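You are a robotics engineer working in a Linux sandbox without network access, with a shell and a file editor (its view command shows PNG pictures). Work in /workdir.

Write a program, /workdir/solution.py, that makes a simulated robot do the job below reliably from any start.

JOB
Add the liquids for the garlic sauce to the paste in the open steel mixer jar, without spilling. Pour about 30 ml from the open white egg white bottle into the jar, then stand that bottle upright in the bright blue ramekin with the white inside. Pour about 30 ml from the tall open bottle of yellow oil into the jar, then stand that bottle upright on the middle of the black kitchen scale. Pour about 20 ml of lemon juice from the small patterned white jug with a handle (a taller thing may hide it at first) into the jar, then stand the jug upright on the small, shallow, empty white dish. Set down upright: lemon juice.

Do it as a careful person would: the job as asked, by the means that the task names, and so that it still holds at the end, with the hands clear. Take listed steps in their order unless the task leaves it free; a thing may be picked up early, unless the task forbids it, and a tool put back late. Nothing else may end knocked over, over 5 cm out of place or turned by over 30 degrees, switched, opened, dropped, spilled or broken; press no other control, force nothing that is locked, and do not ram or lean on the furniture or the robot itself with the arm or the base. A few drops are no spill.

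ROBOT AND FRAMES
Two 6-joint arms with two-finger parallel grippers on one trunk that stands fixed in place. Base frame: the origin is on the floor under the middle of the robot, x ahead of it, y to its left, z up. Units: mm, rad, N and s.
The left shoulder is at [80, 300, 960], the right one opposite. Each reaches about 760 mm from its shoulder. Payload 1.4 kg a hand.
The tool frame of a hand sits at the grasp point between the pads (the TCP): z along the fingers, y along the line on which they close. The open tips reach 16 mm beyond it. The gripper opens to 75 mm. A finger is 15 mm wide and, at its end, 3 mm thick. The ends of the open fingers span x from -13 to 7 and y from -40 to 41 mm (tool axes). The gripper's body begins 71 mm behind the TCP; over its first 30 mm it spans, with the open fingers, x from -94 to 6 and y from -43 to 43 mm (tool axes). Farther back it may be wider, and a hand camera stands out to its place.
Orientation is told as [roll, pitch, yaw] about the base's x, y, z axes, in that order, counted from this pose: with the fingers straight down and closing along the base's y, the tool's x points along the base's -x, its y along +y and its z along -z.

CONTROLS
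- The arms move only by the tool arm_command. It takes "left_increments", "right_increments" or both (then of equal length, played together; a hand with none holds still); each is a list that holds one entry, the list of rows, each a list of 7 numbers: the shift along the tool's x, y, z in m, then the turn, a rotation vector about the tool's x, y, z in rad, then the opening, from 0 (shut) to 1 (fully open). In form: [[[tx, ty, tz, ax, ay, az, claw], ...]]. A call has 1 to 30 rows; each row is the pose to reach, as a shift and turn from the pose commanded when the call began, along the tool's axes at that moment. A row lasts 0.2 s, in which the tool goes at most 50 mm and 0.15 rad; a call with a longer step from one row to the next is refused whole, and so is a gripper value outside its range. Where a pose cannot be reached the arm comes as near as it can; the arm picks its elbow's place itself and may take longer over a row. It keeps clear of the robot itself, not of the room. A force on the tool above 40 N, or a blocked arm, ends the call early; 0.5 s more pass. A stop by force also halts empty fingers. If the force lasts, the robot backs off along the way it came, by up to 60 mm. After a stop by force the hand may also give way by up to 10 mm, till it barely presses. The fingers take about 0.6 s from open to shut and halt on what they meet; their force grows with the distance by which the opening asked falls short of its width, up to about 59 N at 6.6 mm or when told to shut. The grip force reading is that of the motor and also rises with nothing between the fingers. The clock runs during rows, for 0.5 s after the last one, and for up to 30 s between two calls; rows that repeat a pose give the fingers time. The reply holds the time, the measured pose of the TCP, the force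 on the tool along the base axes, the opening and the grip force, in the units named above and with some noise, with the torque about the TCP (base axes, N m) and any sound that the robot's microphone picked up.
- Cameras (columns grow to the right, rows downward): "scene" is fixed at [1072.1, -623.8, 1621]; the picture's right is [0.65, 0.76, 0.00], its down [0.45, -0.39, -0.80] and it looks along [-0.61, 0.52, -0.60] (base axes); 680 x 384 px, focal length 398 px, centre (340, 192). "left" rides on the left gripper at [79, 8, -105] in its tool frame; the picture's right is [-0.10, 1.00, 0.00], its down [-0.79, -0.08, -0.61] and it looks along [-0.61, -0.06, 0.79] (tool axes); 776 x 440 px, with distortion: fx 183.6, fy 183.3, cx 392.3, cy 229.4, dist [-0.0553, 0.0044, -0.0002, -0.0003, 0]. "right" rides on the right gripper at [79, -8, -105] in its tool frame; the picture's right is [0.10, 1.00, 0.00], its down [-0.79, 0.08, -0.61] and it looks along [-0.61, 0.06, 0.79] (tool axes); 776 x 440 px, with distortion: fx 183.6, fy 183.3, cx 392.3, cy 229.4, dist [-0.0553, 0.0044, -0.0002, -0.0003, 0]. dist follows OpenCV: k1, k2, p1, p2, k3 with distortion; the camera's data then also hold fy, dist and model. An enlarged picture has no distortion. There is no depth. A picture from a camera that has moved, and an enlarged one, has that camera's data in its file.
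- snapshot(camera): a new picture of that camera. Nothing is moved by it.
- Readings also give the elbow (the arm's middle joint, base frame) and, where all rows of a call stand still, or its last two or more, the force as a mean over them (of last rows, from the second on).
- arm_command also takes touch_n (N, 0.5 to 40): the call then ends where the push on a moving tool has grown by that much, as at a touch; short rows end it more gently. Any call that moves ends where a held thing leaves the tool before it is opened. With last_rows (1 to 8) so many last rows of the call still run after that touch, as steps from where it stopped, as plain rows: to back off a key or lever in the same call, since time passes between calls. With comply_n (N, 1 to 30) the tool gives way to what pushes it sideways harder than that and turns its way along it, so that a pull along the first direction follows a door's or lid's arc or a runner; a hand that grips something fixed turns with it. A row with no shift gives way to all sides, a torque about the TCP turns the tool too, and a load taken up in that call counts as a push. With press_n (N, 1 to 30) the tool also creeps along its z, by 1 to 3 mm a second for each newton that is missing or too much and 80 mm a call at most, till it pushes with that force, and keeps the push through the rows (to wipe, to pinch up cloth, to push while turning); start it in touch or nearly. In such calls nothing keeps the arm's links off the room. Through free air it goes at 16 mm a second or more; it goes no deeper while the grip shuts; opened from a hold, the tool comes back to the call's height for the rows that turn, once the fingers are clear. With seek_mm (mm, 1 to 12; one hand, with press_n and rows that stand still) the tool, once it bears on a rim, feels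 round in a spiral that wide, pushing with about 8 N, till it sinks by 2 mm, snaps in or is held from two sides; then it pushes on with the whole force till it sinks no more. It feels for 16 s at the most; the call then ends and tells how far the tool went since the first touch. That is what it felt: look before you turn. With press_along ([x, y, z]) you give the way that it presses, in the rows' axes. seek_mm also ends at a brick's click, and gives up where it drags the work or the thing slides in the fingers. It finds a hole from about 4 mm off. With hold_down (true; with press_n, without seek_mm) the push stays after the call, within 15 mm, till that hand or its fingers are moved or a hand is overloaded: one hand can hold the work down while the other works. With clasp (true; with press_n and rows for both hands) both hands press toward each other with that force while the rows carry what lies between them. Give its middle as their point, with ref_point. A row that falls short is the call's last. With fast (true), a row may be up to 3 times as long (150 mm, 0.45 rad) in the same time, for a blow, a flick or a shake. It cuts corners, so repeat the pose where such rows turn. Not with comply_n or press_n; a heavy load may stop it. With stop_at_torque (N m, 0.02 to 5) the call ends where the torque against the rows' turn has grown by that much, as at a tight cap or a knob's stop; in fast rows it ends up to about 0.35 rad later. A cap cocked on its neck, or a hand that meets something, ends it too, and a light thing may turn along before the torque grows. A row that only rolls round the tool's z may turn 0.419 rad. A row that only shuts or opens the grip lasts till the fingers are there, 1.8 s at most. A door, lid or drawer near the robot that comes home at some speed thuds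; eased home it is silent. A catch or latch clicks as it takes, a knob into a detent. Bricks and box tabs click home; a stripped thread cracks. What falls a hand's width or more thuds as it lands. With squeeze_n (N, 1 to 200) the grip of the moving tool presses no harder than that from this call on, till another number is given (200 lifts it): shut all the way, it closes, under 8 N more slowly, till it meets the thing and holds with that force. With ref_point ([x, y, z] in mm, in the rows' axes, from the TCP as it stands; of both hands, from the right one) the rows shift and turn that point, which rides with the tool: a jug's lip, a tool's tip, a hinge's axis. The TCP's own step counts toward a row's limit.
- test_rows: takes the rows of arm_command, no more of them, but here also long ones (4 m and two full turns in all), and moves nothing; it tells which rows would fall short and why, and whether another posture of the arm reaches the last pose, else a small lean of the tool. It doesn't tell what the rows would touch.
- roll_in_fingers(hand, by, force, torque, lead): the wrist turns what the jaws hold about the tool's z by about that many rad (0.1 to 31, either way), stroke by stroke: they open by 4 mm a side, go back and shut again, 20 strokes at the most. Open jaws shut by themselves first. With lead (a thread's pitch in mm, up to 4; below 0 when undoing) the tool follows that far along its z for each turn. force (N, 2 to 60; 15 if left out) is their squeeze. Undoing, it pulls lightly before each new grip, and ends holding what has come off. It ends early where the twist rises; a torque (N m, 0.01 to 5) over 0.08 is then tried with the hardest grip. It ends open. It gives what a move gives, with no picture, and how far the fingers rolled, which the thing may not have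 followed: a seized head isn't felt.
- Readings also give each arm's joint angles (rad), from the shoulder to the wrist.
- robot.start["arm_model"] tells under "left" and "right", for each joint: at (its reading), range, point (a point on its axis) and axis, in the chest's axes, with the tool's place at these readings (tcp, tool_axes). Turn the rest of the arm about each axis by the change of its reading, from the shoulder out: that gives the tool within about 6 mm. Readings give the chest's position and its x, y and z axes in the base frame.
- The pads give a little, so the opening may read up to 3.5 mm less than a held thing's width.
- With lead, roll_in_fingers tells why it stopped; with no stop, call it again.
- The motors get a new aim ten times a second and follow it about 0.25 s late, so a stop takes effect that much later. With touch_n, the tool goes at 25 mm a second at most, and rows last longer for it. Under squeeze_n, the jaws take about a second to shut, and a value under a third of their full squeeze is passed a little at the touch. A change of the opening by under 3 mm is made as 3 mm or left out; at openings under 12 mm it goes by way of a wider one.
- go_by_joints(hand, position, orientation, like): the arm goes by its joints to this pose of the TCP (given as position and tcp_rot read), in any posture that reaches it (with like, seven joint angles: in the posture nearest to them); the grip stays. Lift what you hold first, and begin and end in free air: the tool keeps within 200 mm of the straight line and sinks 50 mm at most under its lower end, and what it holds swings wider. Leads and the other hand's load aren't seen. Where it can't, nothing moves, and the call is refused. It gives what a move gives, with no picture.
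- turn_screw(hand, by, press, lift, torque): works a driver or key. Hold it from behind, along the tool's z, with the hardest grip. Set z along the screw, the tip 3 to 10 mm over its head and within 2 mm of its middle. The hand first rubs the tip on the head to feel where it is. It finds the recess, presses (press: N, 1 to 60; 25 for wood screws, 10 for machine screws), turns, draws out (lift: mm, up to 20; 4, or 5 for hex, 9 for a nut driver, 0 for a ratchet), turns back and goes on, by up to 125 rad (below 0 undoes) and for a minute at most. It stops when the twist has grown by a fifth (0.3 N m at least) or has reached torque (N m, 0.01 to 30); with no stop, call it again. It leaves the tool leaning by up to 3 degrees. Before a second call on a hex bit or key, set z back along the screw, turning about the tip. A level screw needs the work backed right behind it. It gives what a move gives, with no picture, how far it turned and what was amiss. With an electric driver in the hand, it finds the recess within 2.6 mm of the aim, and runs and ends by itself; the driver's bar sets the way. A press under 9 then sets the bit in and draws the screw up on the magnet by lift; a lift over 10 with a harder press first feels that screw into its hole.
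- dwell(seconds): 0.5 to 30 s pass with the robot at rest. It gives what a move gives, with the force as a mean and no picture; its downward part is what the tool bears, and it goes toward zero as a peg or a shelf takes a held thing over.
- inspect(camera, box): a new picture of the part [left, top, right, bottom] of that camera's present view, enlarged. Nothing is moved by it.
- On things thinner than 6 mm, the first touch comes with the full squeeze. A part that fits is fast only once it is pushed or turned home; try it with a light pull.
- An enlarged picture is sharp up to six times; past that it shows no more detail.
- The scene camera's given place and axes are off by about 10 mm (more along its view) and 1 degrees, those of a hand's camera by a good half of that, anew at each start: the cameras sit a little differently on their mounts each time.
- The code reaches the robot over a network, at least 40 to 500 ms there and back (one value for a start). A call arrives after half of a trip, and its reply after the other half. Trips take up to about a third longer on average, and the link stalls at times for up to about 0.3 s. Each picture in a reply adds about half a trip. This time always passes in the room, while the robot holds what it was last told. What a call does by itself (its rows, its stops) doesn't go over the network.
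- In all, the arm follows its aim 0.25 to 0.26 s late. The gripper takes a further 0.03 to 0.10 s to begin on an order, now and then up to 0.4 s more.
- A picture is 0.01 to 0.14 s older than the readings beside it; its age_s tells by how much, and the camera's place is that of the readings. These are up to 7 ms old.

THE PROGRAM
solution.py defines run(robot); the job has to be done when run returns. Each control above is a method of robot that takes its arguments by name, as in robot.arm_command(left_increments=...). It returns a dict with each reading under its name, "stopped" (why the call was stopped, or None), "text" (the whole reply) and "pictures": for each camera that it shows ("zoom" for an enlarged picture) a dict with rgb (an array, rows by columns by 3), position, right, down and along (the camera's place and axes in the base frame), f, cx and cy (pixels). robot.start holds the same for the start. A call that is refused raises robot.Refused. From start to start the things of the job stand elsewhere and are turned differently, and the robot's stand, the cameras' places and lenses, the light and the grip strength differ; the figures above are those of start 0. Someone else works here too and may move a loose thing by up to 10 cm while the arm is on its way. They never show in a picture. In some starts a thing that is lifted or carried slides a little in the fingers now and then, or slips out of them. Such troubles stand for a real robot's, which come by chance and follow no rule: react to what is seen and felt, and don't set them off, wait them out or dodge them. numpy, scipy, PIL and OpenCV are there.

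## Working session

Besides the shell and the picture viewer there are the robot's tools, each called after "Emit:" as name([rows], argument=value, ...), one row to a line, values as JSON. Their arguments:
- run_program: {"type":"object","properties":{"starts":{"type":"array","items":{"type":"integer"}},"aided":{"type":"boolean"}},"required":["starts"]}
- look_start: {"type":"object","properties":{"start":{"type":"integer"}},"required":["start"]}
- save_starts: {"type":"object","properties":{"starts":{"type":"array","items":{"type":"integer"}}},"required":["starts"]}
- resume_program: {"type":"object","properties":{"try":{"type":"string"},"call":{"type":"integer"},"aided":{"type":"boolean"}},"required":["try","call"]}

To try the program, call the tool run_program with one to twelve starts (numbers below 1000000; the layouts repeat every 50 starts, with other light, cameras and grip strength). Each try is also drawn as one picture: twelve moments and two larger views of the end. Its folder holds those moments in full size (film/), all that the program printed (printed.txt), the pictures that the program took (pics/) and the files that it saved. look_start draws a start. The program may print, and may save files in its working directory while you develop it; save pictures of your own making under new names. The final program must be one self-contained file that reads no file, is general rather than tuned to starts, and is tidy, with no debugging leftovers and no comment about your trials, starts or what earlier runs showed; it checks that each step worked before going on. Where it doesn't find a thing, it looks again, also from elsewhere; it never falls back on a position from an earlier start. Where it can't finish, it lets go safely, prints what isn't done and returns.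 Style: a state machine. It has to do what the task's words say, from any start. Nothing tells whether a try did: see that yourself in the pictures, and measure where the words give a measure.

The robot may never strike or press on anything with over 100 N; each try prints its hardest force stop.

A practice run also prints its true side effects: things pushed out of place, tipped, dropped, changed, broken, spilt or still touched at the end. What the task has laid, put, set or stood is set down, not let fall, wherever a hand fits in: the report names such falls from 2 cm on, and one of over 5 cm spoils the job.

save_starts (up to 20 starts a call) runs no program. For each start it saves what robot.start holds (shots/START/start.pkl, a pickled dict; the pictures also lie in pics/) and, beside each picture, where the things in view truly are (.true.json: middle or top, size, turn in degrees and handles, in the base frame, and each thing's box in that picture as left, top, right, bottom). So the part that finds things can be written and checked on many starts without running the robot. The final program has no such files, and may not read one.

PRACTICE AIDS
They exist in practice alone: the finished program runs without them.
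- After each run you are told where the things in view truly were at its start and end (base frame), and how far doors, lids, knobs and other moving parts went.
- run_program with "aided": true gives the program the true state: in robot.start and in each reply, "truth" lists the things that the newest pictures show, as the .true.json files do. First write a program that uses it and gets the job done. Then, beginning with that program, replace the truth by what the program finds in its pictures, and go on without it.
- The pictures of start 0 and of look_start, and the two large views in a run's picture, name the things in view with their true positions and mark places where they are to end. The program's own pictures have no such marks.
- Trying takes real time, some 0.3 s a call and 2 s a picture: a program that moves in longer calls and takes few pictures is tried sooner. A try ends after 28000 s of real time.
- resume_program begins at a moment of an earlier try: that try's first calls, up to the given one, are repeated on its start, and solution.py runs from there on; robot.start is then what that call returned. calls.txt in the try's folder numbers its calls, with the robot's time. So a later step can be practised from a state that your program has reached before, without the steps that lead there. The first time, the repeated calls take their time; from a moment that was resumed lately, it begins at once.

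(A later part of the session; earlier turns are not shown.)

```bash
cd /workdir; ls; wc -l src/*.py dev/*.py
```

```text
dev
pics
runs
shots
solution.py
src
start0
  149 src/10_geometry.py
  123 src/20_shapes.py
   33 src/25_robot_shape.py
  224 src/30_vision.py
    4 dev/build.py
   24 dev/data.py
   73 dev/kin.py
   22 dev/mont.py
  129 dev/rig.py
   31 dev/run014.py
  527 dev/sol.py
   48 dev/t_cal.py
   35 dev/t_cal2.py
   16 dev/t_cal3.py
   21 dev/t_cal4.py
   20 dev/t_cal5.py
   17 dev/t_col.py
   14 dev/t_fing.py
   10 dev/t_fing2.py
   21 dev/t_fit.py
   18 dev/t_grip.py
   48 dev/t_manh.py
   17 dev/t_prof.py
   25 dev/t_rect.py
   38 dev/t_res.py
   22 dev/t_sag.py
    7 dev/t_v.py
   29 dev/util.py
   12 dev/views.py
 1757 total
```

```bash
cd /workdir; cat src/10_geometry.py src/20_shapes.py
```

```text
import math

import cv2
import numpy as np
from scipy.optimize import least_squares
from scipy.spatial.transform import Rotation

# ---------------------------------------------------------------- geometry (mm, rad)

X, Y, Z = np.eye(3)
DEG = math.pi / 180
COUNTER = 900.0


def unit(v):
    return v / np.maximum(np.linalg.norm(v, axis=-1, keepdims=True), 1e-9)


def rot(axis, angle):
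    """Rotation matrices about one axis, for any array of angles."""
    cross = np.cross(np.eye(3), axis)
    angle = np.asarray(angle, float)[..., None, None]
    return np.eye(3) + np.sin(angle) * cross + (1 - np.cos(angle)) * (cross @ cross)


def turn(vector):
    return Rotation.from_rotvec(vector).as_matrix()


def turn_of(matrix):
    return Rotation.from_matrix(matrix).as_rotvec()


def pose(R=np.eye(3), p=(0, 0, 0)):
    R, p = np.asarray(R, float), np.asarray(p, float)
    T = np.zeros(np.broadcast_shapes(R.shape[:-2], p.shape[:-1]) + (4, 4))
    T[..., :3, :3], T[..., :3, 3], T[..., 3, 3] = R, p, 1
    return T


def shift(*p):
    return pose(p=p if len(p) == 3 else p[0])


def inv(T):
    back = np.swapaxes(T[..., :3, :3], -1, -2)
    return pose(back, -(back @ T[..., :3, 3:])[..., 0])


def apply(T, points):
    points = np.asarray(points, float)
    return points @ np.swapaxes(T[..., :3, :3], -1, -2) + (T[..., None, :3, 3] if points.ndim > 1 else T[..., :3, 3])


def nudged(T, delta):
    """T shifted by delta[:3] and turned about its origin by delta[3:], both in base axes."""
    return pose(turn(delta[3:]) @ T[:3, :3], T[:3, 3] + delta[:3])


def difference(A, B):
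    """The delta that nudges B onto A."""
    return np.r_[A[:3, 3] - B[:3, 3], turn_of(A[:3, :3] @ B[:3, :3].T)]


def between(A, B, count=12):
    return np.array([nudged(A, u * difference(B, A)) for u in np.linspace(0, 1, count)])


def polar(radius, angle, z=0.0):
    return np.stack(np.broadcast_arrays(radius * np.cos(angle), radius * np.sin(angle), z), -1)


def azimuth(v):
    return np.arctan2(v[..., 1], v[..., 0])


def wrap(angle):
    return (angle + math.pi) % (2 * math.pi) - math.pi


def lean(T):
    """The angle between a frame's z and the vertical."""
    return math.acos(np.clip(T[2, 2], -1, 1))


def heading(bearing, dip, roll=0.0):
    """Tool axes with the fingers pointing along a bearing, dipped below level, and the camera underneath."""
    return rot(Z, bearing) @ rot(Y, math.pi / 2 + np.asarray(dip)) @ rot(Z, roll)


def along(line, step):
    """Evenly spaced points on a polyline, and its direction at each."""
    line = np.asarray(line, float)
    run = np.r_[0, np.cumsum(np.linalg.norm(np.diff(line, axis=0), axis=1))]
    count = max(1, round(run[-1] / step))
    at = (np.arange(count) + 0.5) * run[-1] / count
    points = np.stack([np.interp(at, run, column) for column in line.T], -1)
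    return points, unit(np.diff(line, axis=0))[np.searchsorted(run, at) - 1]


# ---------------------------------------------------------------- arm kinematics

SIDE = {'left': 1.0, 'right': -1.0}
UPPER_ARM, FOREARM, FOREARM_BEND, WRIST = 264.0, 252.2, 0.2402, 74.0
WRIST_TO_TCP = np.array([44.0, 0.0, 166.4])
JOINT_RANGE = np.array([[-2.583, 3.019], [-1.536, 2.059], [0.035, 3.054],
                        [-1.536, 1.536], [0.035, 3.107], [-2.059, 2.059]])


def arm_base(hand):
    return np.array([60.0, 300.0 * SIDE[hand], 960.0])


def chain(hand, q):
    """Tool poses and the places of shoulder, elbow, forearm end and wrist for arrays of joint angles."""
    q, side = np.asarray(q, float), SIDE[hand]
    bearing = -side * q[..., 0]
    pitch = q[..., 1] + q[..., 2] + q[..., 3]
    links = [arm_base(hand) + polar(20.0, bearing)]
    for length, angle in (UPPER_ARM, q[..., 1]), (FOREARM, q[..., 1] + q[..., 2] - FOREARM_BEND), (WRIST, pitch):
        links.append(links[-1] + length * polar(np.sin(angle), bearing, np.cos(angle)))
    R = rot(Z, bearing) @ rot(Y, pitch) @ rot(X, side * (math.pi / 2 - q[..., 4])) @ rot(Z, -side * q[..., 5])
    return pose(R, links[-1] + R @ WRIST_TO_TCP), np.stack(links, -2)


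def forward(hand, q):
    return chain(hand, q)[0]


def inverse(hand, T):
    """Joint angles for arrays of tool poses, and the angle left to the nearest limit (below 0: out of reach)."""
    side, R = SIDE[hand], T[..., :3, :3]
    wrist = T[..., :3, 3] - R @ WRIST_TO_TCP - arm_base(hand)
    bearing = azimuth(wrist)
    M = rot(Z, -bearing) @ R
    pitch = (np.arctan2(M[..., 0, 2], M[..., 2, 2]) + 0.8) % (2 * math.pi) - 0.8
    out = np.hypot(wrist[..., 0], wrist[..., 1]) - 20 - WRIST * np.sin(pitch)
    up = wrist[..., 2] - WRIST * np.cos(pitch)
    stretch = (out ** 2 + up ** 2 - UPPER_ARM ** 2 - FOREARM ** 2) / (2 * UPPER_ARM * FOREARM)
    bend = np.arccos(np.clip(stretch, -1, 1))
    shoulder = np.arctan2(out, up) - np.arctan2(FOREARM * np.sin(bend), UPPER_ARM + FOREARM * np.cos(bend))
    elbow = bend + FOREARM_BEND
    q = np.stack([-side * bearing, shoulder, elbow, pitch - shoulder - elbow,
                  math.pi / 2 + side * np.arcsin(np.clip(M[..., 1, 2], -1, 1)),
                  -side * np.arctan2(M[..., 1, 0], M[..., 1, 1])], -1)
    spare = np.minimum(q - JOINT_RANGE[:, 0], JOINT_RANGE[:, 1] - q).min(-1)
    return q, np.minimum(spare, bend - 0.25 - np.maximum(stretch - 1, 0))


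# ---------------------------------------------------------------- shapes of the things

# A cue is the change of (lightness, redness, yellowness) across an edge, or on a line against both its sides.
ANY, DARKER, LIGHTER, WHITER = (0, 0, 0), (-1, 0, 0), (1, 0, 0), (0.3, 0.3, 0.9)
BLUER, TEAL, YELLOW, BROWN = (-0.3, -0.3, -0.9), (-0.5, -1.0, -0.5), (0, 0.5, 1.0), (-0.7, 0.7, 0.4)


class Shape:
    """The outline of a thing in its own frame, z up from the middle of its foot.

    wall:    (radius, z) from foot to top, for a round thing
    outline: (lowest z, highest z, cue) of the stretches of the wall that show as a silhouette
    rings:   (radius, z, cue, width); width 0 is an edge, its cue holding on the side of the thing's middle
    wires:   (polyline, cue, width) fixed in the thing; an edge's cue holds on its left, seen from above
    tubes:   (polyline, radius, cue), such as a handle
    paint:   (colour, radius, z) of surfaces that face a camera
    """

    def __init__(self, wall, outline=(), rings=(), wires=(), tubes=(), paint=()):
        self.wall = np.array(wall, float)
        self.outline, self.rings, self.wires, self.tubes, self.paint = outline, rings, wires, tubes, paint
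        self.radius, self.height = self.wall.max(0)

    def radius_at(self, z):
        return np.interp(z, self.wall[:, 1], self.wall[:, 0])

    def hides(self, points, eye, margin=-0.8):
        """Whether the lines from these points to the eye pass through the body."""
        ray = unit(eye - points)
        level = np.maximum(np.hypot(ray[:, 0], ray[:, 1]), 0.2)
        nearest = -(points[:, :2] * ray[:, :2]).sum(1) / level ** 2
        run = nearest[:, None] + np.linspace(-1, 1, 13) * self.radius / level[:, None]
        run = np.clip(run, 2.0, np.linalg.norm(eye - points, axis=1)[:, None])
        x, y, z = np.moveaxis(points[:, None] + run[..., None] * ray[:, None], -1, 0)
        return ((z > -margin) & (z < self.height + margin) & (np.hypot(x, y) < self.radius_at(z) + margin)).any(1)

    def round_edges(self, eye, step):
        bearing = azimuth(eye)
        wall, slope = along(self.wall, step)
        for low, high, cue in self.outline:
            keep = (wall[:, 1] > low) & (wall[:, 1] < high) & (slope[:, 1] > 0.3)
            (r, z), (dr, dz) = wall[keep].T, slope[keep].T
            cosine = (r + dr / dz * (eye[2] - z)) / max(math.hypot(*eye[:2]), 1.0)
            r, z, dr, dz, cosine = (a[np.abs(cosine) < 0.95] for a in (r, z, dr, dz, cosine))
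            for angle in bearing + np.arccos(cosine), bearing - np.arccos(cosine):
                yield polar(r, angle, z), polar(dr, angle, dz), polar(-dz, angle, dr), cue, 0
        for r, z, cue, width in self.rings:
            angle = bearing + np.linspace(0, 2 * math.pi, max(12, round(2 * math.pi * r / step)), endpoint=False)
            points = polar(r, angle, z)
            inward = polar(-0.2, angle, 1.0 if z < self.height / 2 else -1.0) if z < self.height - 4 else polar(-1.0, angle)
            yield points, polar(1.0, angle + math.pi / 2), inward, cue, width

    def turned_edges(self, eye, step):
        for line, cue, width in self.wires:
            points, direction = along(line, step)
            yield points, direction, np.cross(Z, direction), cue, width
        for line, radius, cue in self.tubes:
            points, direction = along(line, step)
            aside = unit(np.cross(direction, eye - points))
            for sign in 1, -1:
                yield points + sign * radius * aside, direction, -sign * aside, cue, 0

    def edges(self, eye, step, round_part=True, turned_part=True):
        """Rows of [point, direction, inward direction, cue, width] for the edges that an eye there sees."""
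        parts = [*(self.round_edges(eye, step) if round_part else ()),
                 *(self.turned_edges(eye, step) if turned_part else ())]
        rows = np.vstack([np.c_[p, d, i, np.tile([*cue, width], (len(p), 1))] for p, d, i, cue, width in parts])
        return rows[~self.hides(rows[:, :3], eye)]


def rounded_rectangle(half_x, half_y, corner, z):
    angle = np.linspace(0, math.pi / 2, 5)
    arcs = [polar(corner, angle + k * math.pi / 2, z) + [sx * (half_x - corner), sy * (half_y - corner), 0]
            for k, (sx, sy) in enumerate([(1, 1), (-1, 1), (-1, -1), (1, -1)])]
    return np.vstack(arcs + [arcs[0][:1]])


def upright_curve(points):
    return [(x, 0, z) for x, z in points]


def jug_rim(radius):
    angle = np.linspace(-math.pi, math.pi, 49)
    return polar(radius + 7.0 * np.exp(-(angle / 0.36) ** 2), angle, 79.5)


# The jug's spout points along its x, the jar's handle too; the scale's display lies toward its -x.
SHAPES = {
    'egg': Shape(
        [(25.5, 0), (28.2, 5), (28.2, 93), (26.5, 99), (15, 119), (15, 138)], [(4, 118, ANY), (124, 138, ANY)],
        [(26, 0.5, ANY, 0), (28.2, 21.4, TEAL, 2), (28.2, 78, TEAL, 2), (16.8, 121.5, TEAL, 3), (14.7, 138, ANY, 0)],
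        paint=[('white', 28, 10), ('white', 28, 87), ('white', 21, 109), ('white', 15, 131)]),
    'oil': Shape(
        [(28, 0), (30.8, 6), (30.8, 138), (13.5, 192), (13.5, 218)], [(4, 190, ANY)],
        [(28.5, 0.5, ANY, 0), (31, 44.6, BROWN, 2.5), (31, 110, BROWN, 2.5), (15.2, 201, YELLOW, 3)],
        paint=[('yellow', 30.8, 20), ('yellow', 30.8, 33)]),
    'jug': Shape(
        [(22, 0), (23, 3), (28.7, 22), (29.8, 29), (28.8, 38), (24.9, 55), (23.7, 64), (24.4, 80)], [(2, 70, ANY)],
        [(22.2, 0.5, ANY, 0)], [(jug_rim(23.5), LIGHTER, 2.5)],
        [(upright_curve([(-28, 66.5), (-38, 69.5), (-50, 65), (-57.5, 54), (-56, 44), (-48, 33), (-38, 23), (-32, 21)]), 4.1, ANY)],
        [('white', 27, 16), ('white', 28, 40), ('white', 23.5, 64)]),
    'jar': Shape(
        [(52.8, 0), (52.8, 18), (55.3, 19), (55.3, 42), (57.5, 45), (59.7, 60), (70, 165), (80, 168), (80, 171)],
        [(1, 41, DARKER), (46, 160, ANY)],
        [(53, 0, DARKER, 0), (56, 42.6, LIGHTER, 0), (80, 169, ANY, 0), (71.5, 171, ANY, 0)],
        tubes=[(upright_curve([(100, 60), (103, 158)]), 9.0, DARKER)],
        paint=[('black', 53.5, 10), ('black', 56, 30)]),
    'ramekin': Shape(
        [(42.2, 0), (43.5, 38), (45, 40), (45, 44), (42.7, 46)], [(1, 44, BLUER)],
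        [(42, 0, BLUER, 0), (42.7, 46, WHITER, 0)],
        paint=[('blue', 42.5, 10), ('blue', 43.5, 34)]),
    'dish': Shape(
        [(30, 0), (32, 3), (42, 10), (46.5, 20), (47.3, 25), (46, 26)], [(8, 25, ANY)],
        [(47.3, 25, ANY, 0), (42.3, 10.3, ANY, 0)],
        paint=[('white', 0, 10), ('white', 18, 12), ('white', -25, 12)]),
    'scale': Shape(
        [(1, 0), (1, 17)],
        wires=[(rounded_rectangle(110, 85, 18, 17), DARKER, 0),
               (rounded_rectangle(12.7, 30.5, 1, 18) - 85.3 * X, LIGHTER, 0)],
        paint=[('black', r, 18) for r in (-60, -30, 0, 40, 70)]),
}
```

```bash
cd /workdir; cat src/25_robot_shape.py src/30_vision.py
```

```text
# ---------------------------------------------------------------- shape of the robot

FULL_OPENING = 75.0
# Along a finger: tool z, how far its back reaches in x, and its thickness.
FINGER = np.array([(16, -8, 3), (4, -19, 4.8), (-8, -30, 7.2), (-20, -42, 11.8), (-33, -55, 17), (-46, -85, 22), (-58, -94, 24)], float)


def block(*spans, step=14.0):
    """Points on the faces of a box."""
    grid = np.stack(np.meshgrid(*[np.linspace(a, b, 2 + int((b - a) / step)) for a, b in spans]), -1).reshape(-1, 3)
    return grid[np.any((grid == grid.min(0)) | (grid == grid.max(0)), axis=1)]


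def hand_parts(hand, opening):
    """Points on the convex parts of a hand, in its tool frame: two fingers, palm, motor and camera."""
    fingers = [np.array([(x, side * (opening / 2 + y), z) for z, back, thick in FINGER for y in (0, thick)
                         for x in np.linspace(7, back, 2 + int((7 - back) / 18))]) for side in (1, -1)]
    palm = block((-95, 7), (-43, 43), (-87, -62), step=18)
    motor = polar(30.0, np.arange(10)[:, None] * math.pi / 5, np.linspace(-90, -190, 5)).reshape(-1, 3) - 44 * X
    camera = np.vstack([block((74, 103), (-11, 11), (-135, -106)), [(x, 0, -122) for x in range(-10, 75, 14)]])
    return [*fingers, palm, motor, camera + 9 * SIDE[hand] * Y]


def finger_outline(opening):
    """The edges of both fingers that their own camera sees against the room."""
    wires = []
    for side in 1, -1:
        inner = [(back, side * (opening / 2 + 0.03 * (16 - z)), z) for z, back, _ in FINGER[3::-1]]
        outer = [(7, side * (opening / 2 + thick), z) for z, _, thick in FINGER[:6]]
        wires.append((inner + [(7, side * opening / 2, 16)] + outer, ANY, 0))
    return Shape([(0, 0), (0, 1)], wires=wires)


# ---------------------------------------------------------------- pictures

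CAMERA_AT = {hand: np.array([79.0, 8.0 * side, -105.0]) for hand, side in SIDE.items()}


def remap(image, uv):
    flat = uv.reshape(len(uv), -1, 2).astype(np.float32)
    values = cv2.remap(image, flat, None, cv2.INTER_LINEAR, borderMode=cv2.BORDER_REPLICATE)
    return values.reshape(uv.shape[:-1] + image.shape[2:])


def blurred(image, sigma):
    return cv2.GaussianBlur(image, (0, 0), sigma)


class View:
    """A picture with the pose of its camera, first as told and then as corrected."""

    def __init__(self, picture, camera):
        self.camera, self.rgb = camera, np.asarray(picture['rgb'])
        self.focal = np.array([picture['f'], picture.get('fy') or picture['f']], float)
        self.centre = np.array([picture['cx'], picture['cy']], float)
        self.dist = picture.get('dist')
        axes = np.array([picture['right'], picture['down'], picture['along']]).T
        self.pose = self.told = pose(turn(turn_of(axes)), picture['position'])
        self.size = np.array(self.rgb.shape[1::-1])
        red, green, blue = np.moveaxis(np.log(self.rgb.astype(np.float32) + 24), -1, 0)
        self.tones = np.dstack([(red + green + blue) / 3, red - green, (red + green) / 2 - blue])
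        self.free = np.ones(self.rgb.shape[:2], np.uint8)
        self.kept = {}

    @property
    def eye(self):
        return self.pose[:3, 3]

    def distortion(self, x, y):
        k1, k2, p1, p2, k3 = self.dist
        r2 = x * x + y * y
        gain = r2 * (k1 + r2 * (k2 + r2 * k3))
        return np.stack([x * gain + 2 * p1 * x * y + p2 * (r2 + 2 * x * x),
                         y * gain + 2 * p2 * x * y + p1 * (r2 + 2 * y * y)], -1)

    def pixels_of_local(self, local):
        xy = np.clip(local[..., :2] / np.maximum(local[..., 2:], 1.0), -6, 6)
        if self.dist is not None:
            xy = xy + self.distortion(xy[..., 0], xy[..., 1])
        return self.centre + self.focal * xy

    def pixels(self, points):
        return self.pixels_of_local((points - self.eye) @ self.pose[:3, :3])

    def rays(self, uv):
        """Unit rays through pixels, in the camera's axes."""
        xy = seen = (uv - self.centre) / self.focal
        for _ in range(0 if self.dist is None else 20):
            xy = seen - self.distortion(xy[..., 0], xy[..., 1])
        return unit(np.concatenate([xy, np.ones_like(xy[..., :1])], -1))

    def pixels_per_mm(self, point):
        across = np.linalg.svd((point - self.eye)[None])[2][1:]
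        return np.linalg.norm(self.pixels(point + across) - self.pixels(point), axis=1).mean()

    def shows(self, uv):
        inside = ((uv > 2) & (uv < self.size - 3)).all(-1)
        column, row = np.moveaxis(np.clip(uv, 0, self.size - 1).astype(int), -1, 0)
        return inside & (self.free[row, column] > 0)

    def cover(self, points):
        """Leave out the part of the picture that a convex body takes up."""
        local = (points - self.eye) @ self.pose[:3, :3]
        if (local[:, 2] > 10).sum() > 2:
            hull = cv2.convexHull(self.pixels_of_local(local[local[:, 2] > 10]).astype(np.int32))
            cv2.fillConvexPoly(self.free, hull, 0)

    def soft(self, sigma):
        key = 2 ** (round(2 * math.log2(sigma)) / 2)
        if key not in self.kept:
            self.kept[key] = blurred(self.tones, key)

    def edge_map(self, tolerance):
        """How clearly an edge of each of eight directions passes each pixel, over what clutter would give."""
        key = 'edges', round(math.log2(tolerance) * 1.5)
        if key not in self.kept:
            tolerance = 2 ** (key[1] / 1.5)
            soft = self.soft(max(0.7, tolerance / 3)) * np.float32([1, 1.3, 1.3])
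            gx, gy = (cv2.Sobel(soft, -1, dx, 1 - dx, scale=0.125) for dx in (1, 0))
            xx, yy, xy = (gx * gx).sum(2), (gy * gy).sum(2), (gx * gy).sum(2)
            size, angle = np.sqrt(np.hypot(xx - yy, 2 * xy)), np.arctan2(2 * xy, xx - yy) / 2
            grid = np.dstack(np.meshgrid(*(np.arange(n, dtype=np.float32) for n in self.size)))
            step = np.dstack([np.cos(angle), np.sin(angle)])
            crest = (size >= remap(size, grid + step)) & (size > remap(size, grid - step))
            strength = crest * size ** 2 / (size ** 2 + np.float32(0.014) ** 2)
            layers = []
            for k in range(8):
                layer = strength * np.exp(5 * (np.cos(2 * angle - np.float32(k * math.pi / 4)) - 1))
                near = np.minimum(blurred(layer, tolerance) * (2.5 * tolerance), 1)
                layers.append(near - 0.7 * cv2.blur(near, (int(9 * tolerance),) * 2))
            self.kept[key] = np.dstack(layers)

    def edge_support(self, uv, normals, tolerance):
        column, row = np.moveaxis(np.clip(uv + 0.5, 0, self.size - 1).astype(int), -1, 0)
        layer = np.round(azimuth(normals) * 8 / math.pi).astype(int) % 8
        return self.edge_map(tolerance)[row, column, layer] * self.shows(uv)

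    def normals(self, points, directions, inwards):
        """The pixels of edge points and the unit normals there, pointing to the cue's side."""
        uv = self.pixels(points)
        tangent = self.pixels(points + 0.5 * directions) - uv
        normal = unit(np.stack([-tangent[..., 1], tangent[..., 0]], -1))
        flip = ((self.pixels(points + 0.5 * inwards) - uv) * normal).sum(-1, keepdims=True) < 0
        return uv, np.where(flip, -normal, normal)


def level_with_room(view, reach):
    """The camera's true axes, as the room's straight lines tell them, and their information matrix."""
    grey = (np.sqrt(cv2.cvtColor(view.rgb, cv2.COLOR_RGB2GRAY) / 255.0) * 255).astype(np.uint8)
    found = cv2.createLineSegmentDetector(cv2.LSD_REFINE_STD, 0.8, 0.6, 1.0).detect(grey)[0]
    lines = np.zeros((0, 2, 2)) if found is None else found.reshape(-1, 2, 2).astype(float)
    lines = lines[(np.linalg.norm(lines[:, 0] - lines[:, 1], axis=1) > 12) & view.shows(lines.mean(1))]
    length = np.linalg.norm(lines[:, 0] - lines[:, 1], axis=1)
    ends = view.rays(lines) @ view.pose[:3, :3].T
    planes = unit(np.cross(ends[:, 0], ends[:, 1]))
    noise = (0.004 + 0.35 / length)[:, None] * np.sqrt(np.maximum(1 - unit(ends.sum(1)) ** 2, 0.02))
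    steps = np.arange(-reach, reach + 1e-6, 1.1 * DEG)
    trials = turn(np.stack(np.meshgrid(steps, steps, steps), -1).reshape(-1, 3)).astype(np.float32)
    misfit = (planes.astype(np.float32) @ trials.transpose(0, 2, 1)) ** 2 / (noise ** 2 + 0.008 ** 2).astype(np.float32)
    R = trials[np.argmax(np.exp(-0.5 * misfit.min(2)) @ length)].astype(float)
    for k in range(12):
        turned, spread = planes @ R.T, np.hypot(noise, 0.008 * 0.6 ** k)
        axis = np.abs(turned / spread).argmin(1)
        spread = spread[np.arange(len(axis)), axis]
        error = turned[np.arange(len(axis)), axis] / spread
        slope = np.cross(turned, np.eye(3)[axis]) / spread[:, None]
        weighted = slope.T * np.exp(-0.5 * (error / 1.5) ** 2)
        information = weighted @ slope + np.eye(3) / 0.1 ** 2
        R = turn(-np.linalg.solve(information, weighted @ error)) @ R
    return turn(turn_of(R)) @ view.pose[:3, :3], information


# ---------------------------------------------------------------- fitting shapes to pictures

WINDOW = 9


def edge_peaks(view, uv, normals, cues, widths, spacing):
    """Strength and place (in steps of spacing) of the edges met along each normal."""
    margin = 4
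    steps = np.arange(-WINDOW - margin - 1, WINDOW + margin + 2)
    tangents = normals[:, ::-1] * [1, -1]
    grid = (uv[:, None, None] + spacing * (steps[:, None, None] * normals[:, None, None]
                                           + np.array([-1.5, 0, 1.5])[:, None] * tangents[:, None, None]))
    samples = remap(view.soft(max(0.6, 0.5 * spacing)), grid)
    profile, middle = samples.mean(2), np.arange(margin, len(steps) - margin)
    change = profile[:, middle + 1] - profile[:, middle - 1]
    edge = np.where(cues.any(1)[:, None], (change * cues[:, None]).sum(2), np.linalg.norm(change, axis=2))
    gap = np.clip(np.round(widths / spacing + 1), 2, margin).astype(int)[:, None]
    tone, rows = (profile * cues[:, None]).sum(2), np.arange(len(uv))[:, None]
    before, after = tone[:, middle] - tone[rows, middle - gap], tone[:, middle] - tone[rows, middle + gap]
    line = np.where(np.minimum(before, after) > -0.3 * np.maximum(before, after), (before + after) / 2, 0)
    response = np.maximum(np.where(widths[:, None] > 0, line, edge), 0)
    lengthwise = np.linalg.norm(samples[:, middle, 2] - samples[:, middle, 0], axis=2)
    strength = response ** 2 / (response ** 2 + 1.5 * lengthwise ** 2 + 0.03 ** 2)
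    strength *= 0.7 + 0.3 * response / np.maximum(response.max(1, keepdims=True), 1e-6)
    low, mid, high = response[:, :-2], response[:, 1:-1], response[:, 2:]
    place = np.arange(-WINDOW, WINDOW + 1) + np.clip((high - low) / np.maximum(4 * mid - 2 * low - 2 * high, 1e-6), -0.5, 0.5)
    return strength[:, 1:-1] * ((mid >= low) & (mid > high)), place


class Match:
    """A shape fitted to one view: its pose, how well its edges agree, the share in sight, and its information."""

    def __init__(self, view, pose_found, score=0.0, seen=0.0, information=np.zeros((6, 6))):
        self.view, self.pose, self.score, self.seen, self.information = view, pose_found, score, seen, information
        self.local = inv(view.pose) @ pose_found


def best_shift(strength, slopes, prior):
    """The step, over a grid of the three best told directions, that lays most edges on peaks."""
    whiten = np.linalg.cholesky(np.linalg.inv(prior))
    _, size, axes = np.linalg.svd(slopes @ whiten, full_matrices=False)
    size = size[:3] / math.sqrt(len(slopes))
    counts = np.minimum(np.round(2.5 * size / 0.7), [9, 9, 4])
    grid = np.stack(np.meshgrid(*[np.arange(-n, n + 1) * 0.7 / s for n, s in zip(counts, size)]), -1).reshape(-1, 3)
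    trials = grid @ axes[:3] @ whiten.T
    wide = np.pad(strength, ((0, 0), (2, 2)))
    wide = np.maximum(wide, 0.75 * np.maximum(np.roll(wide, 1, 1), np.roll(wide, -1, 1)))
    index = np.clip(np.round(trials @ slopes.T).astype(int) + WINDOW + 2, 0, wide.shape[1] - 1)
    return trials[np.argmax(wide[np.arange(len(slopes)), index].mean(1) - 0.008 * (grid ** 2).sum(1))]


def fit(view, shape, start, spread, reach=10.0, blockers=(), turned_part=True):
    """Fit a shape's edges to a view. spread: how far each of the six freedoms may be off; reach: mm to search."""
    prior = np.diag(1 / np.maximum(spread, 1e-4) ** 2)
    scale = view.pixels_per_mm(apply(start, [0, 0, shape.height / 2]))
    finest = max(1.0, 0.55 * scale)
    T = start
    for level, spacing in enumerate(np.geomspace(max(finest, reach * scale / (WINDOW - 2)), finest, 3)):
        rows = shape.edges(apply(inv(T), view.eye), max(2.5, 3.0 / scale), turned_part=turned_part)
        points = apply(T, rows[:, :3])
        uv, normals = view.normals(points, rows[:, 3:6] @ T[:3, :3].T, rows[:, 6:9] @ T[:3, :3].T)
        keep = view.shows(uv)
        for other, at in blockers:
            keep &= ~other.hides(apply(inv(at), points), apply(inv(at), view.eye), 2.0)
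        if keep.sum() < 12:
            return Match(view, start)
        rows, points, uv, normals = rows[keep], points[keep], uv[keep], normals[keep]
        strength, place = edge_peaks(view, uv, normals, rows[:, 9:12], rows[:, 12] * scale, spacing)
        slopes = np.stack([((view.pixels(points + 0.1 * axis) - uv) * normals).sum(1) for axis in (X, Y, Z)], 1) * 10 / spacing
        slopes = np.c_[slopes, np.cross(points - T[:3, 3], slopes)]
        step = best_shift(strength, slopes, prior) if level == 0 else np.zeros(6)
        noise = max(2.0, math.sqrt(len(rows) / 25))
        for sigma in 1.8, 1.4, 1.1, 0.9, 0.9:
            error = place - (slopes @ step)[:, None]
            weights = strength * np.exp(-0.5 * (error / sigma) ** 2)
            pick = np.arange(len(rows)), weights.argmax(1)
            weighted = slopes.T * weights[pick] / (0.4 * noise) ** 2
            information = weighted @ slopes
            step = step + np.linalg.solve(information + prior, weighted @ error[pick] - prior @ (difference(T, start) + step))
        T = nudged(T, step)
    return Match(view, T, weights[pick].mean(), keep.mean(), information)
```

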